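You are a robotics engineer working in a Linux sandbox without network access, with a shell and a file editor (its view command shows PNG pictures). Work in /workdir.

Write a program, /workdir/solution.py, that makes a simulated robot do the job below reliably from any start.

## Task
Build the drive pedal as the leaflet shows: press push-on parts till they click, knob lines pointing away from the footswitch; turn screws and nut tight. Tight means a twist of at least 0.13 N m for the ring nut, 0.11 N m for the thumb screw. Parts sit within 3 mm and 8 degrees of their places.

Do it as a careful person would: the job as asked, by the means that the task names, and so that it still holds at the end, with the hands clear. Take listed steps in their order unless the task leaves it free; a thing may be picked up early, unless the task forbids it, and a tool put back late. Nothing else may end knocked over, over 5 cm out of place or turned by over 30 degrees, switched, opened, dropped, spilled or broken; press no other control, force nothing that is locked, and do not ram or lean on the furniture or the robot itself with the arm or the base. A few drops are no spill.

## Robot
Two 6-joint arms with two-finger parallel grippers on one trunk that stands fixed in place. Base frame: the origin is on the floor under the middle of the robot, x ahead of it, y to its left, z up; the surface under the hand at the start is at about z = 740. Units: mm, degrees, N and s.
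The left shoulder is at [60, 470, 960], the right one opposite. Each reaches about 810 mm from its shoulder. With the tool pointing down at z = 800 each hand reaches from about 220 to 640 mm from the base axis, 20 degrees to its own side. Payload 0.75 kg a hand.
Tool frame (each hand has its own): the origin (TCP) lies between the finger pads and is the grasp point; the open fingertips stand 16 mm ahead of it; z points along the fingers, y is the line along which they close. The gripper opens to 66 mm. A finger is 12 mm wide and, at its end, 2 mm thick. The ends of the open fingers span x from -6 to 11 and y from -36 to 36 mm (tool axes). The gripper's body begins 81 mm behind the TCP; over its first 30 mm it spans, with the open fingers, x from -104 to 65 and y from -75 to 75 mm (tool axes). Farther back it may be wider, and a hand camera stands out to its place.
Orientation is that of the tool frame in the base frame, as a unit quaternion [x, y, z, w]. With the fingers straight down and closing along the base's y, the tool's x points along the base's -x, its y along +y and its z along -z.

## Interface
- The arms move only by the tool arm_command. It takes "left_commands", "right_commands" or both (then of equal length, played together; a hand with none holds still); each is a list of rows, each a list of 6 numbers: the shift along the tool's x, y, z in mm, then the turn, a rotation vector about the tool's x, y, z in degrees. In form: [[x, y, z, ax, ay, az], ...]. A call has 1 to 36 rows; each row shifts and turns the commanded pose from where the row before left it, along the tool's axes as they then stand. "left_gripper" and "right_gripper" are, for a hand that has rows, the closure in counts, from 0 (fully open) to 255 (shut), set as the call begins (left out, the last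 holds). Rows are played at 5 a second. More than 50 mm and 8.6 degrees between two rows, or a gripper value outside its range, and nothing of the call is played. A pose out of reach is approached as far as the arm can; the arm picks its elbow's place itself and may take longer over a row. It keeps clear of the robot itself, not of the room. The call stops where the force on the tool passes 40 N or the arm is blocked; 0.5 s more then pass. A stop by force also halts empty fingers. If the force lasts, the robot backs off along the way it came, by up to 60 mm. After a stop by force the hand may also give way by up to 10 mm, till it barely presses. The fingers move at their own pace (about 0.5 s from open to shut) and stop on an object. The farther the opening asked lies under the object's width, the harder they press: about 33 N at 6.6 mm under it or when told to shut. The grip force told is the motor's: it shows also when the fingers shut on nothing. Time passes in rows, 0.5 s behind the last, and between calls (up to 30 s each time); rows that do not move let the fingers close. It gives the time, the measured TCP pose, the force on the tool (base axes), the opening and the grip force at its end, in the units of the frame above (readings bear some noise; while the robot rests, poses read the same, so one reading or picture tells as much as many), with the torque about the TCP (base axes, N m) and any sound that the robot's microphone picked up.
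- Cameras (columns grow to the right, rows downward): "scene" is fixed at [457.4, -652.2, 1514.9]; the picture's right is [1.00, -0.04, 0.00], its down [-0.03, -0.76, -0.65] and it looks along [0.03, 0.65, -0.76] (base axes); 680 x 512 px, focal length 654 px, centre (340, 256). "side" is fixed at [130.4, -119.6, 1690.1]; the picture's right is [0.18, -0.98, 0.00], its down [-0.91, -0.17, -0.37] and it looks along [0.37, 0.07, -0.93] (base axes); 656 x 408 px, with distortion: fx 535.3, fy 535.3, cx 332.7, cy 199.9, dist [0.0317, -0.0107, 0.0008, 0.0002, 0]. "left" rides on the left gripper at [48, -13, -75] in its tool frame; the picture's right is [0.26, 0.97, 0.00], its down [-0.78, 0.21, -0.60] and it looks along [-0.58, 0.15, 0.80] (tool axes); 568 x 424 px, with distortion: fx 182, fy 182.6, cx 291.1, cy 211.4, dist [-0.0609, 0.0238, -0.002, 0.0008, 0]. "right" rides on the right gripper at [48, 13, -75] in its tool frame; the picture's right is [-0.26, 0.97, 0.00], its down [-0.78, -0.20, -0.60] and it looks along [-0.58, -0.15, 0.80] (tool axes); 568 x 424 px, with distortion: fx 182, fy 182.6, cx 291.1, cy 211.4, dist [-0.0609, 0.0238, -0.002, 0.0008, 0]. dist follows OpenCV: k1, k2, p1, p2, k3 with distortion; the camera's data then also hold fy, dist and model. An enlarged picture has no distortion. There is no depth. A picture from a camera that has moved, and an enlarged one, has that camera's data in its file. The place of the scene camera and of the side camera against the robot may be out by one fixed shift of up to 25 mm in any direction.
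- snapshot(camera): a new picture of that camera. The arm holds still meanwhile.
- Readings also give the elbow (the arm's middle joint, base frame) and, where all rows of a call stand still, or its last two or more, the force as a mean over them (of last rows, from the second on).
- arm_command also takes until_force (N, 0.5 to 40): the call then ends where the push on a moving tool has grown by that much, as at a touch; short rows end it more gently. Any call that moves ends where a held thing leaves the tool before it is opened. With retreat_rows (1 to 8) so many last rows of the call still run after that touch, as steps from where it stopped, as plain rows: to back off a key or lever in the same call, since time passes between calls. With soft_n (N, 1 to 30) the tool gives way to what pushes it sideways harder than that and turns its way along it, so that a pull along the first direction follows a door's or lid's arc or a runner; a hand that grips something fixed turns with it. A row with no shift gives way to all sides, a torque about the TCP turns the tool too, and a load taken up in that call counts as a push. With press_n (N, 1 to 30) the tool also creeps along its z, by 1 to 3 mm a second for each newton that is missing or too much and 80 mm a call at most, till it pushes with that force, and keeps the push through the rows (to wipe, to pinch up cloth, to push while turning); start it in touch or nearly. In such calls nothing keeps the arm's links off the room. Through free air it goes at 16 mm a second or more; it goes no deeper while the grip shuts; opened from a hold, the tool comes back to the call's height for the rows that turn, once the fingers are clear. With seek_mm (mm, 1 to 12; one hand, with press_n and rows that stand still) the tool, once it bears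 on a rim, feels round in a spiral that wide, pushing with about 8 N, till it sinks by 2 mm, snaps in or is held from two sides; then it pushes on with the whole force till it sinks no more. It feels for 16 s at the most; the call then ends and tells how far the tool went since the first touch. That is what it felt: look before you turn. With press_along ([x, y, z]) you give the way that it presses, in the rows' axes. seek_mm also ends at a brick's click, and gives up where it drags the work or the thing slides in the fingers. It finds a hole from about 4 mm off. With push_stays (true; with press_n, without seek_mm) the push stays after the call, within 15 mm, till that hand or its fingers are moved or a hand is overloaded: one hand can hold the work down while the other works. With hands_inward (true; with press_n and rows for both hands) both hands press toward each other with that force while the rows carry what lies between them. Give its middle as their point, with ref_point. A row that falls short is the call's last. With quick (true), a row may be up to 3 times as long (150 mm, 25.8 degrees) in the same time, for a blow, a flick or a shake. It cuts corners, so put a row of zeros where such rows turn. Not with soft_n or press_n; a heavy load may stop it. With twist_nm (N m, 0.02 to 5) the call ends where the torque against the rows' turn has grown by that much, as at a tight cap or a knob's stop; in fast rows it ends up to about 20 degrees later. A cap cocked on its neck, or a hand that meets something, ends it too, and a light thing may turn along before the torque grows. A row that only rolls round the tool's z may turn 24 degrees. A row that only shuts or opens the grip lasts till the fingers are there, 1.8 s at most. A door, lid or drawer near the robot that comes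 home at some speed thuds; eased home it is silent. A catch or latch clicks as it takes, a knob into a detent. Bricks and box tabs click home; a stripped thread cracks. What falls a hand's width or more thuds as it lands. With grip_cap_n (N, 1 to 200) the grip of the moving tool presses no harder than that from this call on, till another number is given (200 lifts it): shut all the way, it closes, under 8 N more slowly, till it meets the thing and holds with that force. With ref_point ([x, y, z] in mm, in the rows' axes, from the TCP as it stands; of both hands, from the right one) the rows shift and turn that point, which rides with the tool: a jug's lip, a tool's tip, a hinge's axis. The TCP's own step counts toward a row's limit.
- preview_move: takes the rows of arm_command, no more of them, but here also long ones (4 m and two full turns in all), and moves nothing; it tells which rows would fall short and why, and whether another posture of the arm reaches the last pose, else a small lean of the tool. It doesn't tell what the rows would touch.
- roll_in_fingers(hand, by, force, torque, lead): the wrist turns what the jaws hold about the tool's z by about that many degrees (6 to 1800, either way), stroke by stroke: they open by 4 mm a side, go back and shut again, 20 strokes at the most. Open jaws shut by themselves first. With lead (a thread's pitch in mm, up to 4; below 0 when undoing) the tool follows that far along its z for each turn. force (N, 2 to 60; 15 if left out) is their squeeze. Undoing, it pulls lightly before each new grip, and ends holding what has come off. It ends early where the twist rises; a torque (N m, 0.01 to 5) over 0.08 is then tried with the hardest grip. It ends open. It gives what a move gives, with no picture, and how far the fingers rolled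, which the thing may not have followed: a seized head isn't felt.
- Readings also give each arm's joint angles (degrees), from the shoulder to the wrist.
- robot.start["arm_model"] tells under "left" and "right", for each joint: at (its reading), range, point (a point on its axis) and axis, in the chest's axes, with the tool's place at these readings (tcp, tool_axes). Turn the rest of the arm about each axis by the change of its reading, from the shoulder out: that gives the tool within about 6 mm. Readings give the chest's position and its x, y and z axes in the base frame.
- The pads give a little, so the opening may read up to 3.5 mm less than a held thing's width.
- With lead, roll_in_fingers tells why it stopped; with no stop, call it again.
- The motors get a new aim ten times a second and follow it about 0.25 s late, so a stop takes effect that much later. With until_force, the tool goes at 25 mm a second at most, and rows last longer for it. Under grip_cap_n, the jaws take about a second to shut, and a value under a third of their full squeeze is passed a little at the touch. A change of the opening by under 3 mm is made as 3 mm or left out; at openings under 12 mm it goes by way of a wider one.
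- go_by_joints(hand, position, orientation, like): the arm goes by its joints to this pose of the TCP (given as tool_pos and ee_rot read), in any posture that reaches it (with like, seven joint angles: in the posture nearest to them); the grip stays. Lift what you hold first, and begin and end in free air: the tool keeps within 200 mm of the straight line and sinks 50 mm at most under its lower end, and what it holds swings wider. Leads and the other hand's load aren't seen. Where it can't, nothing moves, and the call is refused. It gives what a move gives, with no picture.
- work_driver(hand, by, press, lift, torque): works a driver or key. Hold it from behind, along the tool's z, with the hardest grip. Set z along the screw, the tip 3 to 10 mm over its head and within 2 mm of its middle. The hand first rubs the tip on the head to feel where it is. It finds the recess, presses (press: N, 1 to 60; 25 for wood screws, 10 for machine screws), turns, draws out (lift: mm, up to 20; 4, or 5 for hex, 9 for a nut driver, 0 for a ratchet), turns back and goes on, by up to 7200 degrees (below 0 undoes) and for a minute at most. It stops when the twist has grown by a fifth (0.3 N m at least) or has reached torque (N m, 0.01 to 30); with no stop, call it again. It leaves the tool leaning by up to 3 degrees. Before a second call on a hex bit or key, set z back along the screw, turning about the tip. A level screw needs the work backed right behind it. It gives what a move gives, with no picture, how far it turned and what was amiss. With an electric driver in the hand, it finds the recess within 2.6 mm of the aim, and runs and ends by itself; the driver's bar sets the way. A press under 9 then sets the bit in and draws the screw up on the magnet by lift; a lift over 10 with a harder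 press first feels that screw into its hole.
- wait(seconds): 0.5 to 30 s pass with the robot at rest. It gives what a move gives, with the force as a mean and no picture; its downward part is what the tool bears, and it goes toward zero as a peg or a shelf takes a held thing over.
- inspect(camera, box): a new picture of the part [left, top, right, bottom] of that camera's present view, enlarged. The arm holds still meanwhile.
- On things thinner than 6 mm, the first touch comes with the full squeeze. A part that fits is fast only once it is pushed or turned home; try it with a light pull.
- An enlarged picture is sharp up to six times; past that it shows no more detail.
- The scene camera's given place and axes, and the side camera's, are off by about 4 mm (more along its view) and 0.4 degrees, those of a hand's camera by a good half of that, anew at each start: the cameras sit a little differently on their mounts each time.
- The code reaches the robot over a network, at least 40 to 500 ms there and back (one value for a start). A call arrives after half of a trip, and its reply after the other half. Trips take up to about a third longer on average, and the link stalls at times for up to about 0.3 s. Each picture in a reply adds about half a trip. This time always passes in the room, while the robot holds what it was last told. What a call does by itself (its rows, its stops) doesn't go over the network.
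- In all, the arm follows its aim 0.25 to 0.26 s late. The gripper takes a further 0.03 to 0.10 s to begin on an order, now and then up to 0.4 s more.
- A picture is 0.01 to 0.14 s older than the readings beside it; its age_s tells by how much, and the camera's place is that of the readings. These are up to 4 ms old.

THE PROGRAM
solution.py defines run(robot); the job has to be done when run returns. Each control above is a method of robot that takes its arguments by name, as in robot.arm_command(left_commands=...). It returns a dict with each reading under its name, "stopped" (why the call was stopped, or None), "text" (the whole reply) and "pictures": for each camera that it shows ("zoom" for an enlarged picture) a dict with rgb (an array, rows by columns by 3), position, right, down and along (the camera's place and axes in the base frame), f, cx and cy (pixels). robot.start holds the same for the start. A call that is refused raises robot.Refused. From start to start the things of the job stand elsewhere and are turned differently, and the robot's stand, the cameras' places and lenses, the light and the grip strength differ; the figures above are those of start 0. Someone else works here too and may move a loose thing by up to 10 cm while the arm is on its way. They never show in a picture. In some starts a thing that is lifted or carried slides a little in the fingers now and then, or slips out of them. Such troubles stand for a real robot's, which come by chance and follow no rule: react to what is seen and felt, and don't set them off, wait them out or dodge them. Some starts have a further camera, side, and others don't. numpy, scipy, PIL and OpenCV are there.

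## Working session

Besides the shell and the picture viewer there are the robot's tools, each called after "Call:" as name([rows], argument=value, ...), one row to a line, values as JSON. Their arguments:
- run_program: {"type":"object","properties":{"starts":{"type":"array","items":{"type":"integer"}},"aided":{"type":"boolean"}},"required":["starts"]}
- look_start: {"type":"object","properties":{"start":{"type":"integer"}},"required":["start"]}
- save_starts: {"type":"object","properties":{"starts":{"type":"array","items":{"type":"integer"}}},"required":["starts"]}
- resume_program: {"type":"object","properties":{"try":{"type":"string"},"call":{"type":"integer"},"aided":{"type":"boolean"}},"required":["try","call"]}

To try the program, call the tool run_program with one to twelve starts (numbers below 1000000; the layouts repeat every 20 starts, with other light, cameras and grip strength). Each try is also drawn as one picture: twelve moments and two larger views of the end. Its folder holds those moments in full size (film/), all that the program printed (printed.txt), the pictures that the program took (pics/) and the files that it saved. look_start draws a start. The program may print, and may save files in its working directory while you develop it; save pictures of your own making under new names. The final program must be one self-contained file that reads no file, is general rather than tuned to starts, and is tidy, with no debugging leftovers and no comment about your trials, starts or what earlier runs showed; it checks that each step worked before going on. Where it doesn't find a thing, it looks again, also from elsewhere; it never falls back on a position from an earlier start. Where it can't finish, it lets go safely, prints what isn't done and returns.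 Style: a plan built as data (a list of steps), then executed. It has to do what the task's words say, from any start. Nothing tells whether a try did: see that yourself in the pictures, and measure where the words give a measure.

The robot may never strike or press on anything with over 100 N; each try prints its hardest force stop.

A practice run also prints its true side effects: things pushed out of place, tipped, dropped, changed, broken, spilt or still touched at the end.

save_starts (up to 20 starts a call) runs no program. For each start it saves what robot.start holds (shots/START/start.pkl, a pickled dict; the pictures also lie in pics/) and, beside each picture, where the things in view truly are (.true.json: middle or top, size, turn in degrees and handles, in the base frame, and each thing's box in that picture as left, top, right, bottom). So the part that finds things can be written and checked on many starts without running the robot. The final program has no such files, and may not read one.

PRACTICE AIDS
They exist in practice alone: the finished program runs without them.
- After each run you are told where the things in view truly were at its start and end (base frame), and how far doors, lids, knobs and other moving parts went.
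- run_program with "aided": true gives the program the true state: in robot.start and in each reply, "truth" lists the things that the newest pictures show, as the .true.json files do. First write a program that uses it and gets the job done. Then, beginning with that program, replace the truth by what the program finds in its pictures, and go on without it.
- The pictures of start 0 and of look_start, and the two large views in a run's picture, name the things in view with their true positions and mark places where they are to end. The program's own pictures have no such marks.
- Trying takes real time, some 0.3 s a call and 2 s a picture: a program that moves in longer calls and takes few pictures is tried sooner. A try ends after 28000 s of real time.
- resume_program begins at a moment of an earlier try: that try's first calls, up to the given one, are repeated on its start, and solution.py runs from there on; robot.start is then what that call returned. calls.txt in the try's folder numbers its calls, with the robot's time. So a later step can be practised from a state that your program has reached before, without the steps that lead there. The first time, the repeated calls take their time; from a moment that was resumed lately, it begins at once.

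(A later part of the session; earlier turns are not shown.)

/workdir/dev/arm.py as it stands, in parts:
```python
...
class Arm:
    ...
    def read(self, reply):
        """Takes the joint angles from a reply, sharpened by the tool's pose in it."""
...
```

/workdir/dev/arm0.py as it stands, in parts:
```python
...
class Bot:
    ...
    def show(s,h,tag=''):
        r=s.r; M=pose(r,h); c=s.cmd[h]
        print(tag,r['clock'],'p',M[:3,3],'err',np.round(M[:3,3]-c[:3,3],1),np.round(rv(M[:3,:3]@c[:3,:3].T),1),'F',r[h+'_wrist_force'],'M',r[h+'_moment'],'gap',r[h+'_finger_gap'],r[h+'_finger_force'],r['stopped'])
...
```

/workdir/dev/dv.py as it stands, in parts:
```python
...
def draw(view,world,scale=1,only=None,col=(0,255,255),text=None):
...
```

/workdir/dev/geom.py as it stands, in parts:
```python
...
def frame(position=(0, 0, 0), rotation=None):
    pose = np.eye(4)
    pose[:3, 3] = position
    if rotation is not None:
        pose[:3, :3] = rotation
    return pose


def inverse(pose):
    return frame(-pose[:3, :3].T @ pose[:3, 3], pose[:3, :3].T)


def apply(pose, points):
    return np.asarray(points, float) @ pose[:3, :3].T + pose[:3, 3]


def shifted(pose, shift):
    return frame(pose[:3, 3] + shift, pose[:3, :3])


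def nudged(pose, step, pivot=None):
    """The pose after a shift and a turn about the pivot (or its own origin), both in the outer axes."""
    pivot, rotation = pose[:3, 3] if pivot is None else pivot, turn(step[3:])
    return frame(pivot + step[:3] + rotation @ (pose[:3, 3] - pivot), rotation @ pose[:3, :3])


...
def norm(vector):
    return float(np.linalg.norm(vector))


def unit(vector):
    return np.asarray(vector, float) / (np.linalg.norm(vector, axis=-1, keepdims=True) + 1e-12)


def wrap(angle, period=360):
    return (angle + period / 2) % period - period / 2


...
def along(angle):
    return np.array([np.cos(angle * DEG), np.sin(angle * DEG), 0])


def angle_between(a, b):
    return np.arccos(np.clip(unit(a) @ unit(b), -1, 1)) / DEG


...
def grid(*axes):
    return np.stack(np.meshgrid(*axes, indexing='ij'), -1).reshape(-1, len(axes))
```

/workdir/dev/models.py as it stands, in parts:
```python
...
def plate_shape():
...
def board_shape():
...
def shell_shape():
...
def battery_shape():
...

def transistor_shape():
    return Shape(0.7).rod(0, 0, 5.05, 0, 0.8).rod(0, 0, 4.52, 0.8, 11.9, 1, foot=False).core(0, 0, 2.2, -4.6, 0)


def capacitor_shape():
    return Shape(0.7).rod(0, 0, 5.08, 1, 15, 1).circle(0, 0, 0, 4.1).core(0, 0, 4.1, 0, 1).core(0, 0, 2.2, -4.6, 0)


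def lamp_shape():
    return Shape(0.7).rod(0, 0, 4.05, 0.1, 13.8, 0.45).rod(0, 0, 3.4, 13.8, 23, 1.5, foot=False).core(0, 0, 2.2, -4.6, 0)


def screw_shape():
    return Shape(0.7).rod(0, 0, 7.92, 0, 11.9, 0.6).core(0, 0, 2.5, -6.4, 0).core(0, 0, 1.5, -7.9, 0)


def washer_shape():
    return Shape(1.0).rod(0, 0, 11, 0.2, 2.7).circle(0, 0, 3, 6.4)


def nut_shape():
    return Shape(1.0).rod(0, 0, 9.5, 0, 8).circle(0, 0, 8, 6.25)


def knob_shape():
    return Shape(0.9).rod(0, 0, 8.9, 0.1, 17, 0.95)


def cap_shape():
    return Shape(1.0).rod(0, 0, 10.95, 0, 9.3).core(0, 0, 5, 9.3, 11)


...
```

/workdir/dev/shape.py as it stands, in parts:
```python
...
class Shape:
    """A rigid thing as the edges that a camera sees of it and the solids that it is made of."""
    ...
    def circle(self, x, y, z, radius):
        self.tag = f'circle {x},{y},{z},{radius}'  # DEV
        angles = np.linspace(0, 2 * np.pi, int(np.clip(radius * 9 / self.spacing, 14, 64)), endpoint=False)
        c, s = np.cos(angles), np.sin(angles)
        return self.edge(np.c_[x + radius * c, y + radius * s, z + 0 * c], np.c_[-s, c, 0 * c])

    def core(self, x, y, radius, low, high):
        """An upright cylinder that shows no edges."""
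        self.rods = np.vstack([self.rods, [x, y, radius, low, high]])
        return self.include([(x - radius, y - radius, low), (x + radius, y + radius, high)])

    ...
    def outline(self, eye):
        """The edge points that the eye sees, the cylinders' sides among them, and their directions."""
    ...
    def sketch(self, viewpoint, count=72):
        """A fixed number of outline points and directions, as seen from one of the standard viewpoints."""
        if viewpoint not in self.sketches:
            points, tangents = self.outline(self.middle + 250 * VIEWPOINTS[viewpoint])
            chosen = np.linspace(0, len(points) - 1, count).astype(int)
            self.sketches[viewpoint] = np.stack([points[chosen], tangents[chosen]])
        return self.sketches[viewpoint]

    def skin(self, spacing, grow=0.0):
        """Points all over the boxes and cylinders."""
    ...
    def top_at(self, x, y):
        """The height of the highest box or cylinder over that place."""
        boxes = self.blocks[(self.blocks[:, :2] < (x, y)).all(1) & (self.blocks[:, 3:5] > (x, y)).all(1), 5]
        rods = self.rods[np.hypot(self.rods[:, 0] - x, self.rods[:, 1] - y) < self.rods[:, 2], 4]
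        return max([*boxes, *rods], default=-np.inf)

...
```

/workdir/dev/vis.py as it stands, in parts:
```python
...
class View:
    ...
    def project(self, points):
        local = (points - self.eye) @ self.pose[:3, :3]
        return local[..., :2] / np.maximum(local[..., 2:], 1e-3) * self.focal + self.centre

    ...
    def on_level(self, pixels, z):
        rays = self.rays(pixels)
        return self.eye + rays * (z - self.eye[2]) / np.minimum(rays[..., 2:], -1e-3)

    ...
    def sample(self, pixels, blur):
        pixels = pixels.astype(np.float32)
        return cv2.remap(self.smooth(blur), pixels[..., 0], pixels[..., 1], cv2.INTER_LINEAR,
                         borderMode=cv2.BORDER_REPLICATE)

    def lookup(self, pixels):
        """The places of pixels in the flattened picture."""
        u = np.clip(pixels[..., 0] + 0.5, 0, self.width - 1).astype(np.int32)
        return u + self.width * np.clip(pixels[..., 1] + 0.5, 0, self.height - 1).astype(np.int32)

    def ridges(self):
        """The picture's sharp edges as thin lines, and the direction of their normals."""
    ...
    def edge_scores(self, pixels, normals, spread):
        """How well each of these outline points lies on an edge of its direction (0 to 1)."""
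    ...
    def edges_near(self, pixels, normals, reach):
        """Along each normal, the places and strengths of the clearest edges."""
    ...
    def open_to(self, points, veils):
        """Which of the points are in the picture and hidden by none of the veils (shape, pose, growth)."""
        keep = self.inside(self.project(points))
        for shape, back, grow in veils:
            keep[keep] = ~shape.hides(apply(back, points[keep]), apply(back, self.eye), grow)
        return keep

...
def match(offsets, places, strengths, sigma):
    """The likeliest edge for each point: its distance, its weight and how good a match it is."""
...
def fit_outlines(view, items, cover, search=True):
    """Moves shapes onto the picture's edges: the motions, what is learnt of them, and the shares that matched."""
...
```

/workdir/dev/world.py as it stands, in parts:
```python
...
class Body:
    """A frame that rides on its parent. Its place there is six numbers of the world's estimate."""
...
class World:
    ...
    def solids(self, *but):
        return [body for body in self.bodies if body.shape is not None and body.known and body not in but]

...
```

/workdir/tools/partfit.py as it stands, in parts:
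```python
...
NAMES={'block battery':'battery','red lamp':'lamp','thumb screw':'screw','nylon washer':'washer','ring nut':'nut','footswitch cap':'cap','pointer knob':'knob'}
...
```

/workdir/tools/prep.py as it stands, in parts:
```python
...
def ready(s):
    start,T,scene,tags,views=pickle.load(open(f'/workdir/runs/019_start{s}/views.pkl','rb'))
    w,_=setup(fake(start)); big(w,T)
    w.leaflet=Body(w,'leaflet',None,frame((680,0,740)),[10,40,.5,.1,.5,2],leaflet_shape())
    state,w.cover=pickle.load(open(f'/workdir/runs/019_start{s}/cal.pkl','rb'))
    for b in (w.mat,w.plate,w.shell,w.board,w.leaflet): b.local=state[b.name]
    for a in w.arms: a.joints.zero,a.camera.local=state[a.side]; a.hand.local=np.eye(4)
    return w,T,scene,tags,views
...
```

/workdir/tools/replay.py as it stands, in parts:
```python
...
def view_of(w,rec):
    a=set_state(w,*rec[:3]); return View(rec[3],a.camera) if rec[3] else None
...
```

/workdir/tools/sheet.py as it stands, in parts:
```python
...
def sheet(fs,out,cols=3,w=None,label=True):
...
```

```bash
cd /workdir && cat > dev/find.py <<'EOF'
from motion import *  # DEV


# ---------------------------------------------------------------- telling the parts in a picture

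def resting(tilts, step=15):
    """Orientations of a round part, by the tilts of its axis."""
    return [rz(way) @ ry(tilt) for tilt in tilts for way in range(0, 360, step if tilt % 180 else 360)]


def headings(step, *tilts):
    return [rz(way) @ tilt for tilt in (np.eye(3), *tilts) for way in range(0, 360, step)]


# Tests on the logarithms of red and of blue against green, and on the brightness against the surroundings.
COLOURS = {
    'blue': lambda red, blue, light: (blue > 0.28) & (red < -0.2),
    'red': lambda red, blue, light: red > 0.75,
    'orange': lambda red, blue, light: (red > 0.25) & (red < 1.2),
    'yellow': lambda red, blue, light: blue < -0.95,
    'brass': lambda red, blue, light: (blue < -0.42) & (blue > -1.1),
    'black': lambda red, blue, light: (light < 0.55) & (abs(blue) < 0.4) & (abs(red) < 0.45),
    'pale': lambda red, blue, light: (light > 0.6) & (abs(blue) < 0.3) & (abs(red) < 0.25),
    'any': lambda red, blue, light: light > 0}


class Kind:
    """A sort of part: its shape, colour and ways to lie, and whether wires or a hole of some radius mark its foot."""

    def __init__(self, name, shape, colour, share, rests, count=1, wires=False, hole=0.0):
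        self.name, self.shape, self.colour, self.share = name, shape, COLOURS[colour], share
        self.rests, self.count, self.wires, self.hole = np.array(rests), count, wires, hole
        self.round = not len(shape.blocks)
        self.heights = -(self.rests[:, 2] @ (shape.skin(shape.reach / 5) - shape.middle).T).min(1)


SLIM = resting((0, 90, 65, 115))
STOUT = resting((0, 90)) + resting((35, 62), 30)
KINDS = {kind.name: kind for kind in (
    Kind('plate', plate_shape(), 'any', 0, [rz(way) for way in range(-24, 25, 4)]),
    Kind('shell', shell_shape(), 'orange', 0.5, headings(5)),
    Kind('board', board_shape(), 'any', 0, headings(8, rx(14), rx(-14), ry(8), ry(-8))),
    Kind('battery', battery_shape(), 'blue', 0.25, headings(10, rx(13), rx(-13), ry(16), ry(-16), ry(90), ry(-90))),
    Kind('transistor', transistor_shape(), 'pale', 0.45, SLIM, 3, wires=True),
    Kind('lamp', lamp_shape(), 'red', 0.45, SLIM, wires=True),
    Kind('yellow capacitor', capacitor_shape(), 'yellow', 0.22, SLIM, wires=True),
    Kind('blue capacitor', capacitor_shape(), 'blue', 0.22, SLIM, wires=True),
    Kind('screw', screw_shape(), 'brass', 0.45, STOUT, 2, wires=True),
    Kind('washer', washer_shape(), 'pale', 0.45, resting((0,)) + resting((25, 50), 30)),
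    Kind('nut', nut_shape(), 'pale', 0.25, STOUT),
    Kind('cap', cap_shape(), 'black', 0.45, STOUT, hole=4.3),
    Kind('knob', knob_shape(), 'pale', 0.6, STOUT, 3, hole=3.4))}
SMALL = [kind for kind in KINDS.values() if kind.shape.reach < 40]
DISC = np.array([(r * math.cos(2.4 * k), r * math.sin(2.4 * k)) for k, r in enumerate(np.sqrt((np.arange(300) + 0.5) / 300))])


def colour_share(view, kind, pixels, around):
    """The share of the pixels that have the kind's colour."""
    flat = view.rgb.reshape(-1, 3)
    rgb, ground = flat[view.lookup(pixels)] + 4.0, np.median(flat[view.lookup(around)].mean(1)) + 4
    return kind.colour(np.log(rgb[:, 0] / rgb[:, 1]), np.log(rgb[:, 2] / rgb[:, 1]), rgb.mean(1) / ground).mean()


def has_colour(view, kind, points):
    """Whether the inside of this outline has the kind's colour."""
    pixels = view.project(points)
    values, vectors = np.linalg.eigh(np.cov(pixels.T))
    spokes = DISC @ (vectors * np.sqrt(2 * values)).T
    middle = (pixels.min(0) + pixels.max(0)) / 2
    return colour_share(view, kind, middle + 0.95 * spokes, middle + 1.8 * spokes[220:]) >= kind.share


def guesses(view, kind, point, radius, count=3):
    """The poses of a kind, resting on the level of the point and near it, whose outlines best lie on edges."""
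    shape, scale, ray = kind.shape, view.scale(point), unit(point - view.eye)
    middles = point + np.outer(kind.heights / min(ray[2], -0.3), ray)
    sketches = np.array([shape.sketch(k) for k in (-ray @ kind.rests @ VIEWPOINTS.T).argmax(1)])
    turned = kind.rests.transpose(0, 2, 1)
    pixels, normals = view.normals((sketches[:, 0] - shape.middle) @ turned + middles[:, None], sketches[:, 1] @ turned)
    stride = max(0.4 * math.sqrt(shape.reach), 1.5 / scale)
    steps = np.arange(-int(radius / stride), int(radius / stride) + 1) * stride * scale
    shifts = grid(steps, steps).astype(np.float32)
    shifts = shifts[np.linalg.norm(shifts, axis=1) <= radius * scale]
    scores = np.array([view.edge_scores(own.astype(np.float32) + shifts[:, None], across, 0.55 * stride * scale).mean(1)
                       for own, across in zip(pixels, normals)])
    found = []
    for k in np.argsort(-scores.max(1)):
        middle = view.on_level(view.project(middles[k]) + shifts[scores[k].argmax()], middles[k, 2])
        pose = frame(middle - kind.rests[k] @ shape.middle, kind.rests[k])
        if all(norm(np.diff(apply(pose, [shape.low, shape.high] * (np.ones(3) if not kind.round else EZ))
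                            - apply(other, [shape.low, shape.high] * (np.ones(3) if not kind.round else EZ)), axis=0))
               > 0.6 * shape.reach or norm(pose[:3, 3] - other[:3, 3]) > shape.reach for other in found):
            found.append(pose)
        if len(found) == count or scores[k].max() < 0.42:
            break
    return found


def recognise(view, veils, kinds, point, radius):
    """The part near the point that best explains the picture: its merit, kind and pose. None if there is none."""
    best, middle, scale = None, view.project(point), view.scale(point)
    for kind in kinds:
        shape, wide = kind.shape, radius + 0.6 * kind.shape.reach * (kind.shape.reach > 20)
        if colour_share(view, kind, middle + DISC * (wide + 4) * scale, middle + DISC[200:] * (wide + 16) * scale) \
                < 0.15 * kind.share * min(1.0, shape.reach / wide) ** 2:
            continue
        for pose in guesses(view, kind, point, wide):
            pivot = apply(pose, shape.middle)
            cover = np.diag(np.square([*[0.35 * math.sqrt(shape.reach)] * 2, 0.5, *[22 / math.sqrt(shape.reach)] * 3]))
            step, _, matched = fit_outlines(view, [(shape, pose, pivot, veils)], cover)
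            pose = nudged(pose, step, pivot)
            whole = len(shape.outline(apply(inverse(pose), view.eye))[0])
            points = view.outline(shape, pose, veils, whole)[0]
            if len(points) > 0.55 * whole and has_colour(view, kind, points):
                merit = (matched[0] - 0.3) * (len(points) * shape.spacing / 80) ** 0.4
                if best is None or merit > best[0]:
                    best = merit, kind, pose
    return best if best and best[0] > 0.1 else None


def flipped(shape, pose):
    """The pose of a round part with its body end for end."""
    return pose @ frame((0, 0, shape.rods[shape.rods[:, 2] > 3, 4].max() if shape.low[2] < 0 else shape.rods[0, 4]), rx(180))


def foot_marks(view, veils, kind, pose):
    """From -1 to 1, how clearly the picture shows the foot's wires or hole where this pose has them."""
    shape, facing = kind.shape, angle_between(pose[:3, 2], pose[:3, 3] - view.eye)
    if kind.wires:
        points = apply(pose, np.outer(np.linspace(-1.2, -4.4, 13), EZ))
        points = points[view.open_to(points, [*veils, (Shape().core(0, 0, shape.high[0], 0, 11), inverse(pose), 0.3)])]
        if len(points) < 5:
            return 0.0
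        aside = np.outer(np.linspace(-3.2, 3.2, 33), unit(np.cross(pose[:3, 2], pose[:3, 3] - view.eye)))
        profile = view.sample(view.project(points[:, None] + aside), 0.7).mean(0)
        strength = math.sqrt(((2 * profile[3:-3] - profile[6:] - profile[:-6]) ** 2).mean()) / 5
    else:
        spokes = np.array([along(angle) for angle in range(0, 360, 12)])
        if facing > 68 or view.open_to(apply(pose, kind.hole * spokes - 0.5 * EZ), veils).mean() < 0.6:
            return 0.0
        light = view.sample(view.project(apply(pose, spokes[:, None] * (kind.hole + np.linspace(-1.4, 1.4, 9))[:, None])), 1.0)
        strength = np.percentile((light[:, 2:] - light[:, :-2]).mean(2).max(1), 30) / 3
    return float(np.clip(math.log(max(strength, 0.01)), -1, 1))


def knob_line(view, pose):
    """The angle of the dark line on a knob's top, about its axis; None where it does not show."""
    angles = np.arange(360)
    spokes = np.array([along(angle) for angle in angles])[:, None] * np.linspace(2.5, 7, 10)[:, None]
    light = view.sample(view.project(apply(pose, spokes + 17 * EZ)), 1.0).mean(2)
    dark = (np.median(light) - light.mean(1)).clip(0)
    near = np.abs(wrap(angles - dark.argmax())) < 35
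    if dark.max() < 0.25 * np.median(light) or dark[~near].max() > 0.6 * dark.max():
        return None
    return dark.argmax() + np.average(wrap(angles - dark.argmax())[near], weights=(dark[near] - 0.3 * dark.max()).clip(0))


def level_at(world, x, y):
    """The height of what is known to lie under that place, the small parts left out."""
    return max(body.pose[2, 3] + body.shape.top_at(*apply(inverse(body.pose), (x, y, body.pose[2, 3]))[:2])
               for body in world.solids() if body.shape.reach > 40 and body.pose[2, 2] > 0.9)


def strange_spots(world, view, point):
    """The places around the point where the picture has corners that nothing known explains."""
    thin, angle = view.ridges()
    scale, known, veils = view.scale(point), np.zeros(thin.shape, np.uint8), world.veils(view)
    for body in world.solids(world.room):
        pixels = view.project(view.outline(body.shape, body.pose, world.veils(view, body), 4000)[0]).astype(np.int32)
        for u, v in pixels:
            cv2.circle(known, (int(u), int(v)), int((0.9 + 0.3 * body.shape.spacing) * scale), 1, -1)
        if len(pixels) > 2 and body.shape.reach < 40:
            cv2.fillConvexPoly(known, cv2.convexHull(pixels), 1)
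    strange = (thin & (known == 0)).astype(np.float32)
    size, c, s = [cv2.GaussianBlur(strange * part, (0, 0), 5 * scale)
                  for part in (1, np.cos(2 * DEG * angle, dtype=np.float32), np.sin(2 * DEG * angle, dtype=np.float32))]
    corners = (size - np.hypot(c, s)) * scale * 2 * np.pi * 25
    rows, columns = np.nonzero((corners > 5) & (corners == cv2.dilate(corners, np.ones((int(12 * scale) | 1,) * 2))))
    spots = []
    for k in np.argsort(-corners[rows, columns]):
        for z in np.arange(TABLE + 66, TABLE, -3):
            spot = view.on_level((columns[k], rows[k]), z)
            level = level_at(world, *spot[:2])
            if level > z - 6:
                break
        if 230 < spot[0] < 800 and -520 < spot[1] < 340 and view.open_to(spot[None] + 3 * EZ, veils)[0]:
            spots.append(view.on_level((columns[k], rows[k]), max(level, TABLE)))
    return spots
EOF
cat > tools/surv.py <<'EOF'
import sys; sys.path.insert(0,'/workdir/tools')
from partfit import *
def run(s):
    w,T,scene,tags,views=ready(s); out=[]; found=[]; t0=time.time(); n=0
    for t,rec in zip(tags,views):
        if t!='survey': continue
        v=view_of(w,rec); w.fit(v,[w.mat,w.plate,w.shell,w.board]); c=v.on_level(v.centre*0+(v.width/2,v.height/2),745)
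        sp=strange_spots(w,v,c); n+=len(sp); bad=[]
        for p in sp:
            if any(norm((p-b.middle)[:2])<b.shape.reach*.8+3 for b in found): continue
            r=recognise(v,w.veils(v),SMALL,p,11)
            if r and not any(norm((apply(r[2],r[1].shape.middle)-b.middle)[:2])<7 for b in found):
                b=Body(w,r[1].name,None,r[2],[2,7],r[1].shape); b.merit=r[0]; found.append(b)
            elif not r: bad.append(p)
        im=draw(v,w)
        for p in bad: cv2.circle(im,tuple(v.project(p).astype(int).tolist()),12,(0,0,255),2)
        out.append(im)
    msg=[]
    for t in T:
        nm=NAMES.get(t['name'],t['name'])
        if nm not in KINDS or nm in('shell',): continue
        m=[b for b in found if norm((b.middle-t['centre'])[:2])<16 and b.name==nm]
        if not m: msg.append(f"MISS {nm} {t['centre']}")
        else: found.remove(min(m,key=lambda b:norm(b.middle-t['centre']))); msg.append(f'{m[0].merit:.2f}')
    print(s,f'{time.time()-t0:.0f}s spots {n}',' '.join(msg),'| EXTRA',[(b.name,b.middle.round().tolist(),round(b.merit,2)) for b in found])
    sheet(out,f'/workdir/view/surv{s}.png',5,380)
for s in map(int,sys.argv[1:]): run(s)
EOF
export OMP_NUM_THREADS=1 OPENBLAS_NUM_THREADS=1; (python3 tools/surv.py 20 & python3 tools/surv.py 22; wait)
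```

```text
20 32s spots 110 0.68 0.75 0.33 MISS transistor [674.0, -280.0, 745.0] 0.19 0.33 0.43 0.12 0.69 MISS cap [402.0, -141.0, 751.0] 0.32 0.54 0.57 0.34 | EXTRA [('nut', [407.0, -264.0, 759.0], np.float64(0.3)), ('nut', [403.0, -144.0, 750.0], np.float64(0.54)), ('nut', [402.0, -94.0, 750.0], np.float64(0.45)), ('nut', [413.0, -52.0, 759.0], np.float64(0.38)), ('screw', [522.0, -485.0, 748.0], np.float64(0.33)), ('knob', [463.0, -325.0, 761.0], np.float64(0.11)), ('nut', [474.0, -85.0, 765.0], np.float64(0.1)), ('nut', [460.0, -101.0, 765.0], np.float64(0.62)), ('nut', [442.0, -97.0, 759.0], np.float64(0.28)), ('nut', [459.0, -85.0, 765.0], np.float64(0.1)), ('nut', [443.0, 17.0, 759.0], np.float64(0.42)), ('nut', [460.0, -25.0, 758.0], np.float64(0.32)), ('lamp', [590.0, -316.0, 757.0], np.float64(0.12)), ('screw', [544.0, -314.0, 772.0], np.float64(0.39)), ('nut', [553.0, -306.0, 772.0], np.float64(0.52)), ('screw', [592.0, -224.0, 756.0], np.float64(0.31)), ('nut', [634.0, -326.0, 759.0], np.float64(0.23)), ('nut', [603.0, -325.0, 770.0], np.float64(0.48)), ('nut', [598.0, -103.0, 764.0], np.float64(0.56)), ('nut', [492.0, -92.0, 766.0], np.float64(0.18)), ('nut', [597.0, -26.0, 764.0], np.float64(0.46)), ('washer', [638.0, -92.0, 758.0], np.float64(0.12)), ('nut', [613.0, -27.0, 765.0], np.float64(0.44)), ('washer', [639.0, -36.0, 758.0], np.float64(0.24)), ('nut', [635.0, -343.0, 758.0], np.float64(0.28)), ('nut', [672.0, -281.0, 749.0], np.float64(0.25)), ('nut', [670.0, -184.0, 750.0], np.float64(0.34)), ('nut', [622.0, 9.0, 761.0], np.float64(0.36)), ('nut', [442.0, 55.0, 759.0], np.float64(0.19)), ('transistor', [538.0, 51.0, 789.0], np.float64(0.11)), ('transistor', [526.0, 123.0, 773.0], np.float64(0.36)), ('nut', [550.0, 117.0, 783.0], np.float64(0.3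)), ('nut', [532.0, 104.0, 774.0], np.float64(0.47)), ('washer', [554.0, 74.0, 792.0], np.float64(0.12)), ('nut', [477.0, 158.0, 770.0], np.float64(0.23)), ('transistor', [546.0, 46.0, 790.0], np.float64(0.31)), ('nut', [618.0, 62.0, 759.0], np.float64(0.48)), ('screw', [619.0, 277.0, 748.0], np.float64(0.13)), ('nut', [577.0, 140.0, 783.0], np.float64(0.19)), ('nut', [635.0, 214.0, 758.0], np.float64(0.24))]
22 35s spots 123 0.48 0.61 0.34 MISS transistor [643.0, -191.0, 753.0] MISS transistor [541.0, -225.0, 753.0] 0.40 0.44 0.47 0.24 0.63 0.27 0.46 0.49 0.42 | EXTRA [('washer', [425.0, -15.0, 761.0], np.float64(0.38)), ('nut', [429.0, -385.0, 758.0], np.float64(0.19)), ('nut', [540.0, -241.0, 758.0], np.float64(0.24)), ('nut', [468.0, -87.0, 766.0], np.float64(0.48)), ('washer', [459.0, -83.0, 765.0], np.float64(0.38)), ('nut', [466.0, -146.0, 764.0], np.float64(0.21)), ('nut', [486.0, -107.0, 765.0], np.float64(0.4)), ('nut', [456.0, -136.0, 758.0], np.float64(0.31)), ('nut', [465.0, -13.0, 793.0], np.float64(0.26)), ('nut', [478.0, -80.0, 765.0], np.float64(0.44)), ('screw', [579.0, -369.0, 757.0], np.float64(0.25)), ('nut', [530.0, -366.0, 772.0], np.float64(0.34)), ('nut', [542.0, -227.0, 759.0], np.float64(0.23)), ('nut', [563.0, -313.0, 758.0], np.float64(0.39)), ('nut', [636.0, -205.0, 759.0], np.float64(0.24)), ('washer', [641.0, -189.0, 749.0], np.float64(0.1)), ('nut', [585.0, -136.0, 758.0], np.float64(0.23)), ('nut', [600.0, -137.0, 764.0], np.float64(0.48)), ('nut', [614.0, -158.0, 758.0], np.float64(0.37)), ('washer', [424.0, -132.0, 758.0], np.float64(0.3)), ('nut', [545.0, 52.0, 770.0], np.float64(0.31)), ('nut', [546.0, -8.0, 793.0], np.float64(0.33)), ('transistor', [638.0, -88.0, 756.0], np.float64(0.33)), ('nut', [619.0, -133.0, 759.0], np.float64(0.28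)), ('nut', [591.0, -81.0, 758.0], np.float64(0.18)), ('nut', [616.0, -80.0, 765.0], np.float64(0.37)), ('nut', [639.0, -385.0, 758.0], np.float64(0.27)), ('nut', [641.0, -135.0, 764.0], np.float64(0.12)), ('nut', [604.0, -157.0, 759.0], np.float64(0.32)), ('nut', [617.0, -2.0, 793.0], np.float64(0.12)), ('washer', [623.0, -31.0, 761.0], np.float64(0.34)), ('battery', [424.0, 150.0, 760.0], np.float64(0.38)), ('screw', [551.0, 98.0, 768.0], np.float64(0.15)), ('transistor', [479.0, 78.0, 803.0], np.float64(0.33)), ('nut', [462.0, 61.0, 770.0], np.float64(0.17)), ('nut', [532.0, 168.0, 750.0], np.float64(0.2)), ('nut', [614.0, 16.0, 793.0], np.float64(0.32)), ('transistor', [582.0, 103.0, 806.0], np.float64(0.25)), ('nut', [598.0, 259.0, 750.0], np.float64(0.45)), ('screw', [628.0, 285.0, 748.0], np.float64(0.17)), ('nut', [632.0, 179.0, 759.0], np.float64(0.26)), ('nut', [547.0, 182.0, 750.0], np.float64(0.44))]
```

```bash
cd /workdir && python3 -c "
import cv2
i=cv2.imread('view/surv20.png'); print(i.shape); cv2.imwrite('view/s.png',i[284:284*3,:])"
```

```text
(1405, 1900, 3)
```

View /workdir/view/s.png

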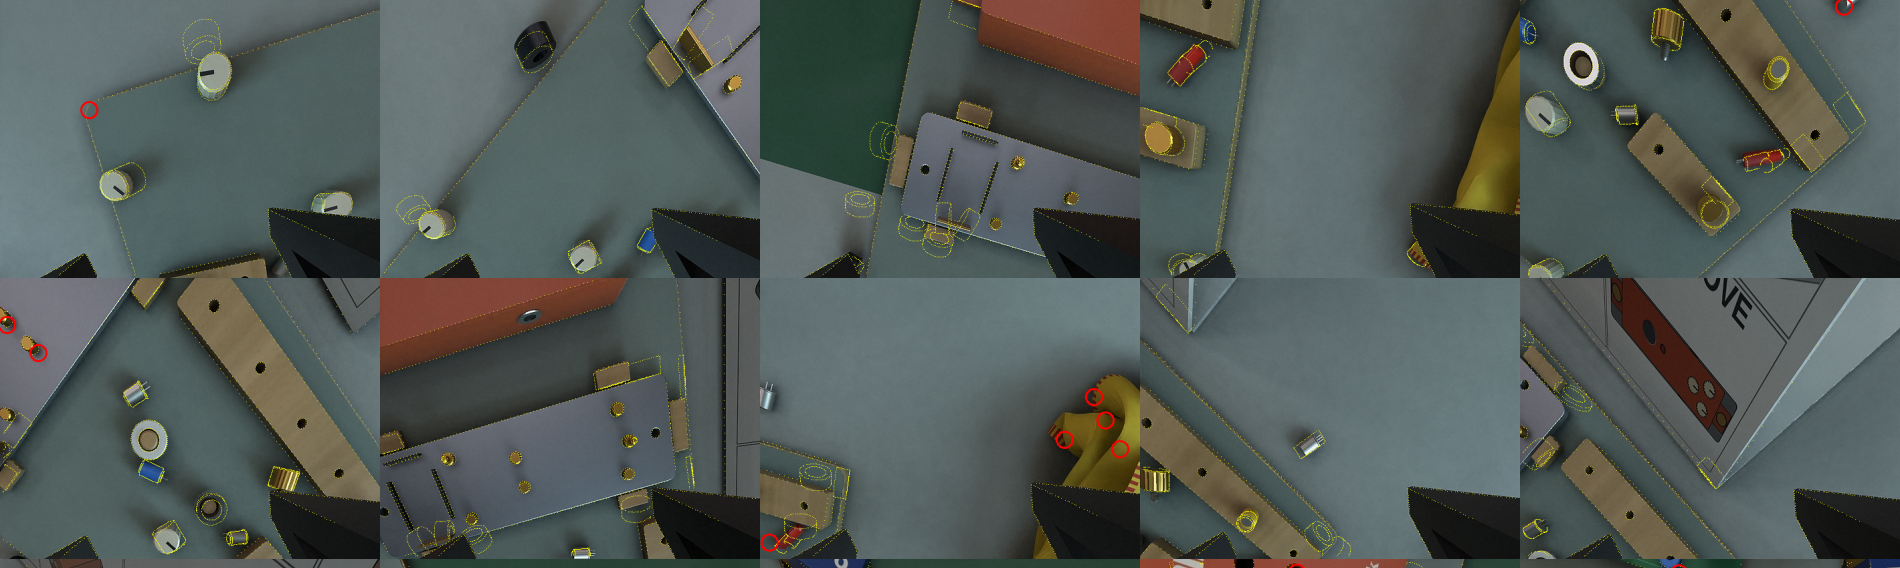

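```bash
cd /workdir && python3 - <<'EOF'
s=open('dev/find.py').read()
a=s.index('def recognise'); b=s.index('def flipped')
s=s[:a]+'''def level_at(world, x, y):
    """The height of what is known to lie under that place, the small parts left out."""
    return max(TABLE, *[body.pose[2, 3] + body.shape.top_at(*apply(inverse(body.pose), (x, y, body.pose[2, 3]))[:2])
                        for body in world.solids() if body.shape.reach > 40 and body.pose[2, 2] > 0.9])


def ground_at(world, view, pixel, height):
    """Where something so high above its support is, if it is seen at that pixel."""
    for z in np.arange(TABLE + 66, TABLE - 3, -3):
        level = level_at(world, *view.on_level(pixel, z + height)[:2])
        if level > z - 1.5:
            return view.on_level(pixel, (level if level < z + 4 else z) + height)


class Scene:
    """A view, set against what is known: which of its edges are explained, and what the others may be."""

    def __init__(self, world, view):
        self.world, self.view, self.veils = world, view, world.veils(view)
        self.known = np.zeros((view.height, view.width), np.uint8)
        for body in world.solids(world.room):
            self.explain(body)

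    def explain(self, body):
        view = self.view
        points = view.outline(body.shape, body.pose, self.world.veils(view, body), 4000)[0]
        pixels = view.project(points).astype(np.int32)
        for (u, v), point in zip(pixels, points):
            cv2.circle(self.known, (int(u), int(v)), int((0.6 + 0.35 * body.shape.spacing) * view.scale(point)), 1, -1)
        if len(pixels) > 2 and body.shape.reach < 40:
            cv2.fillConvexPoly(self.known, cv2.convexHull(pixels), 1)

    def spots(self, scale):
        """The places where the picture has corners that nothing known explains."""
        thin, angle = self.view.ridges()
        strange = (thin & (self.known == 0)).astype(np.float32)
        size, c, s = [cv2.GaussianBlur(strange * part, (0, 0), 5 * scale)
                      for part in (1, np.cos(2 * DEG * angle, dtype=np.float32), np.sin(2 * DEG * angle, dtype=np.float32))]
        corners = (size - np.hypot(c, s)) * scale * 2 * np.pi * 25
        rows, columns = np.nonzero((corners > 6) & (corners == cv2.dilate(corners, np.ones((int(12 * scale) | 1,) * 2))))
        spots = [ground_at(self.world, self.view, (columns[k], rows[k]), 5) for k in np.argsort(-corners[rows, columns])]
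        return [spot for spot in spots if 230 < spot[0] < 800 and -520 < spot[1] < 340 and self.view.open_to(spot[None], self.veils)[0]]

    def merit(self, kind, pose):
        """How much of the unexplained picture a part at this pose accounts for, in all directions."""
        view, shape = self.view, kind.shape
        whole = len(shape.outline(apply(inverse(pose), view.eye))[0])
        points, tangents = view.outline(shape, pose, self.veils, whole)
        if len(points) < 0.6 * whole or not has_colour(view, kind, points):
            return 0.0
        pixels, normals = view.normals(points, tangents)
        own = self.known.ravel()[view.lookup(pixels)] == 0
        if own.sum() < 0.45 * whole:
            return 0.0
        pixels, normals = pixels[own], normals[own]
        matched = match(np.zeros(len(pixels)), *view.edges_near(pixels, normals, 4), 1.0)[2]
        ways = (normals @ np.array([along(angle)[:2] for angle in range(0, 180, 15)]).T) ** 6
        weakest = (matched @ ways / (ways.sum(0) + 1)).min()
        return (0.5 * matched.mean() + 0.5 * weakest - 0.25) * (own.sum() * shape.spacing / 80) ** 0.4

    def recognise(self, kinds, point, radius):
        """The part near the point that best explains the picture: its merit, kind and pose. None if there is none."""
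        view, best = self.view, None
        middle, scale = view.project(point), view.scale(point)
        for kind in kinds:
            shape = kind.shape
            wide = radius + 0.6 * shape.reach * (shape.reach > 20)
            share = colour_share(view, kind, middle + DISC * (wide + 4) * scale, middle + DISC[200:] * (wide + 16) * scale)
            for pose in guesses(view, kind, point, wide) if share >= 0.15 * kind.share * min(1.0, shape.reach / wide) ** 2 else ():
                height = -(pose[2, :3] @ kind.skin.T).min()
                pivot = ground_at(self.world, view, view.project(apply(pose, shape.middle)), height)
                pose = shifted(pose, pivot - apply(pose, shape.middle))
                cover = np.diag(np.square([*[0.35 * math.sqrt(shape.reach)] * 2, 2, *[22 / math.sqrt(shape.reach)] * 3]))
                pose = nudged(pose, fit_outlines(view, [(shape, pose, pivot, self.veils)], cover)[0], pivot)
                merit = self.merit(kind, pose)
                if merit > (best[0] if best else 0.08):
                    best = merit, kind, pose
        return best


'''+s[b:s.index('def level_at')]
s=s.replace("""        self.heights = -(self.rests[:, 2] @ (shape.skin(shape.reach / 5) - shape.middle).T).min(1)
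""","""        self.skin = shape.skin(shape.reach / 5) - shape.middle
""").replace("middles = point + np.outer(kind.heights / min(ray[2], -0.3), ray)","middles = point + np.outer((-(kind.rests[:, 2] @ kind.skin.T).min(1) - 5) / min(ray[2], -0.3), ray)")
s=s.replace("resting on the level of the point and near it","about at the point")
open('dev/find.py','w').write(s.rstrip()+'\n')
s=open('tools/surv.py').read()
s=s.replace("sp=strange_spots(w,v,c)","sc=Scene(w,v); sp=sc.spots(v.scale(c))").replace("recognise(v,w.veils(v),SMALL,p,11)","sc.recognise(SMALL,p,11)").replace("found.append(b)","found.append(b); sc.explain(b)").replace("round(b.merit,2)","round(float(b.merit),2)").replace("b.middle.round().tolist()","*b.middle.round().astype(int).tolist()")
open('tools/surv.py','w').write(s)
EOF
export OMP_NUM_THREADS=1 OPENBLAS_NUM_THREADS=1; (python3 tools/surv.py 20 26 28 & python3 tools/surv.py 22 27 31; wait)
```

```text
22 37s spots 125 0.39 0.73 0.38 0.22 0.22 0.42 0.47 0.38 0.84 MISS cap [387.0, -270.0, 746.0] MISS knob [500.0, -208.0, 757.0] 0.46 0.52 0.52 | EXTRA [('transistor', 388, -269, 747, 0.67), ('washer', 499, -206, 757, 0.09), ('nut', 468, -88, 768, 0.12), ('nut', 465, -14, 793, 0.25), ('screw', 576, -371, 751, 0.41), ('washer', 547, -373, 769, 0.22), ('washer', 545, 55, 769, 0.14), ('nut', 546, -8, 791, 0.27), ('nut', 639, -385, 758, 0.08), ('nut', 622, -146, 761, 0.08), ('nut', 545, 178, 750, 0.09), ('screw', 616, 231, 746, 0.09), ('screw', 596, 271, 749, 0.22), ('screw', 628, 286, 747, 0.12)]
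27 38s spots 130 0.39 0.82 0.17 MISS transistor [587.0, -260.0, 753.0] 0.18 0.58 MISS yellow capacitor [615.0, -282.0, 766.0] 0.32 0.74 0.56 0.50 0.36 0.45 0.36 | EXTRA [('nut', 400, -86, 751, 0.13), ('nut', 459, 36, 793, 0.32), ('nut', 440, 17, 758, 0.12), ('screw', 524, -483, 748, 0.23), ('screw', 643, -318, 755, 0.37), ('transistor', 612, -281, 772, 0.43), ('nut', 586, -255, 759, 0.17), ('nut', 463, -100, 760, 0.24), ('nut', 620, 13, 756, 0.16), ('nut', 460, 47, 792, 0.12), ('transistor', 536, 49, 791, 0.14), ('nut', 501, 153, 760, 0.12), ('transistor', 543, 51, 791, 0.22), ('nut', 573, 119, 756, 0.4), ('screw', 619, 281, 746, 0.17)]
31 43s spots 138 0.67 0.91 0.33 0.21 0.32 0.58 0.46 0.48 0.74 0.42 0.59 0.54 0.57 0.41 | EXTRA [('nut', 405, -91, 750, 0.27), ('screw', 473, -92, 763, 0.14), ('transistor', 458, -96, 763, 0.14), ('yellow capacitor', 524, -479, 744, 0.09), ('nut', 606, -330, 773, 0.13), ('screw', 574, -277, 757, 0.44), ('nut', 583, -97, 759, 0.18), ('nut', 548, 34, 792, 0.31), ('yellow capacitor', 720, -489, 746, 0.09), ('nut', 630, -330, 772, 0.09), ('nut', 641, -71, 769, 0.22), ('nut', 425, 166, 757, 0.14), ('nut', 465, 45, 789, 0.25), ('transistor', 545, 53, 790, 0.13), ('cap', 583, -15, 758, 0.24), ('screw', 624, 281, 749, 0.25)]
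20 35s spots 119 0.73 0.93 0.32 0.28 0.28 0.35 MISS yellow capacitor [615.0, -282.0, 766.0] 0.09 0.75 MISS cap [402.0, -141.0, 751.0] MISS knob [509.0, -202.0, 757.0] MISS knob [424.0, -260.0, 757.0] 0.61 0.39 | EXTRA [('nut', 421, -261, 760, 0.34), ('nut', 403, -144, 751, 0.55), ('nut', 402, -94, 751, 0.29), ('nut', 420, -52, 760, 0.12), ('screw', 522, -485, 747, 0.35), ('nut', 505, -202, 760, 0.15), ('transistor', 465, -98, 764, 0.15), ('transistor', 455, -98, 758, 0.1), ('washer', 443, -96, 758, 0.14), ('lamp', 590, -316, 757, 0.09), ('screw', 544, -309, 766, 0.58), ('transistor', 612, -284, 772, 0.46), ('nut', 593, -100, 765, 0.08), ('nut', 635, -333, 758, 0.11), ('nut', 638, -76, 770, 0.2), ('nut', 602, -104, 761, 0.1), ('transistor', 538, 50, 792, 0.12), ('nut', 558, 119, 769, 0.14), ('transistor', 546, 47, 789, 0.29), ('nut', 581, -19, 758, 0.25), ('nut', 624, -27, 766, 0.19)]
26 50s spots 159 0.57 0.64 0.29 MISS transistor [586.0, -78.0, 754.0] 0.38 0.50 0.52 0.43 0.11 0.53 0.60 MISS knob [402.0, -194.0, 749.0] 0.46 0.57 | EXTRA [('transistor', 391, -189, 746, 0.25), ('nut', 398, -200, 754, 0.53), ('nut', 414, -18, 763, 0.13), ('screw', 507, -475, 747, 0.21), ('screw', 645, -472, 747, 0.11), ('screw', 560, -280, 752, 0.41), ('nut', 601, -285, 771, 0.19), ('nut', 623, -290, 758, 0.16), ('nut', 676, -177, 752, 0.47), ('nut', 582, -83, 757, 0.14), ('nut', 715, -430, 750, 0.23), ('yellow capacitor', 626, -466, 749, 0.2), ('screw', 652, -467, 748, 0.19), ('transistor', 633, -26, 755, 0.08), ('washer', 614, 6, 766, 0.09), ('transistor', 416, 4, 760, 0.15), ('nut', 424, 17, 766, 0.1), ('blue capacitor', 420, 256, 757, 0.12), ('nut', 458, 92, 791, 0.2), ('nut', 537, 92, 797, 0.31), ('nut', 490, 164, 759, 0.15), ('nut', 456, 30, 762, 0.17), ('nut', 482, 181, 755, 0.27), ('nut',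 596, 30, 760, 0.15), ('nut', 634, 17, 758, 0.1), ('nut', 704, 235, 752, 0.45)]
28 36s spots 121 0.82 0.90 MISS transistor [534.0, -136.0, 753.0] MISS transistor [578.0, -145.0, 753.0] 0.26 0.49 0.45 0.37 0.72 0.48 0.55 0.56 0.52 0.45 | EXTRA [('nut', 398, -94, 752, 0.27), ('screw', 466, -94, 763, 0.18), ('screw', 541, -309, 765, 0.54), ('nut', 571, -146, 758, 0.2), ('nut', 541, 31, 792, 0.38), ('yellow capacitor', 713, -497, 744, 0.09), ('nut', 679, -178, 751, 0.28), ('nut', 413, 210, 759, 0.1), ('nut', 458, 40, 791, 0.17), ('transistor', 537, 51, 791, 0.11), ('screw', 377, 173, 748, 0.11), ('screw', 617, 278, 745, 0.11)]
```

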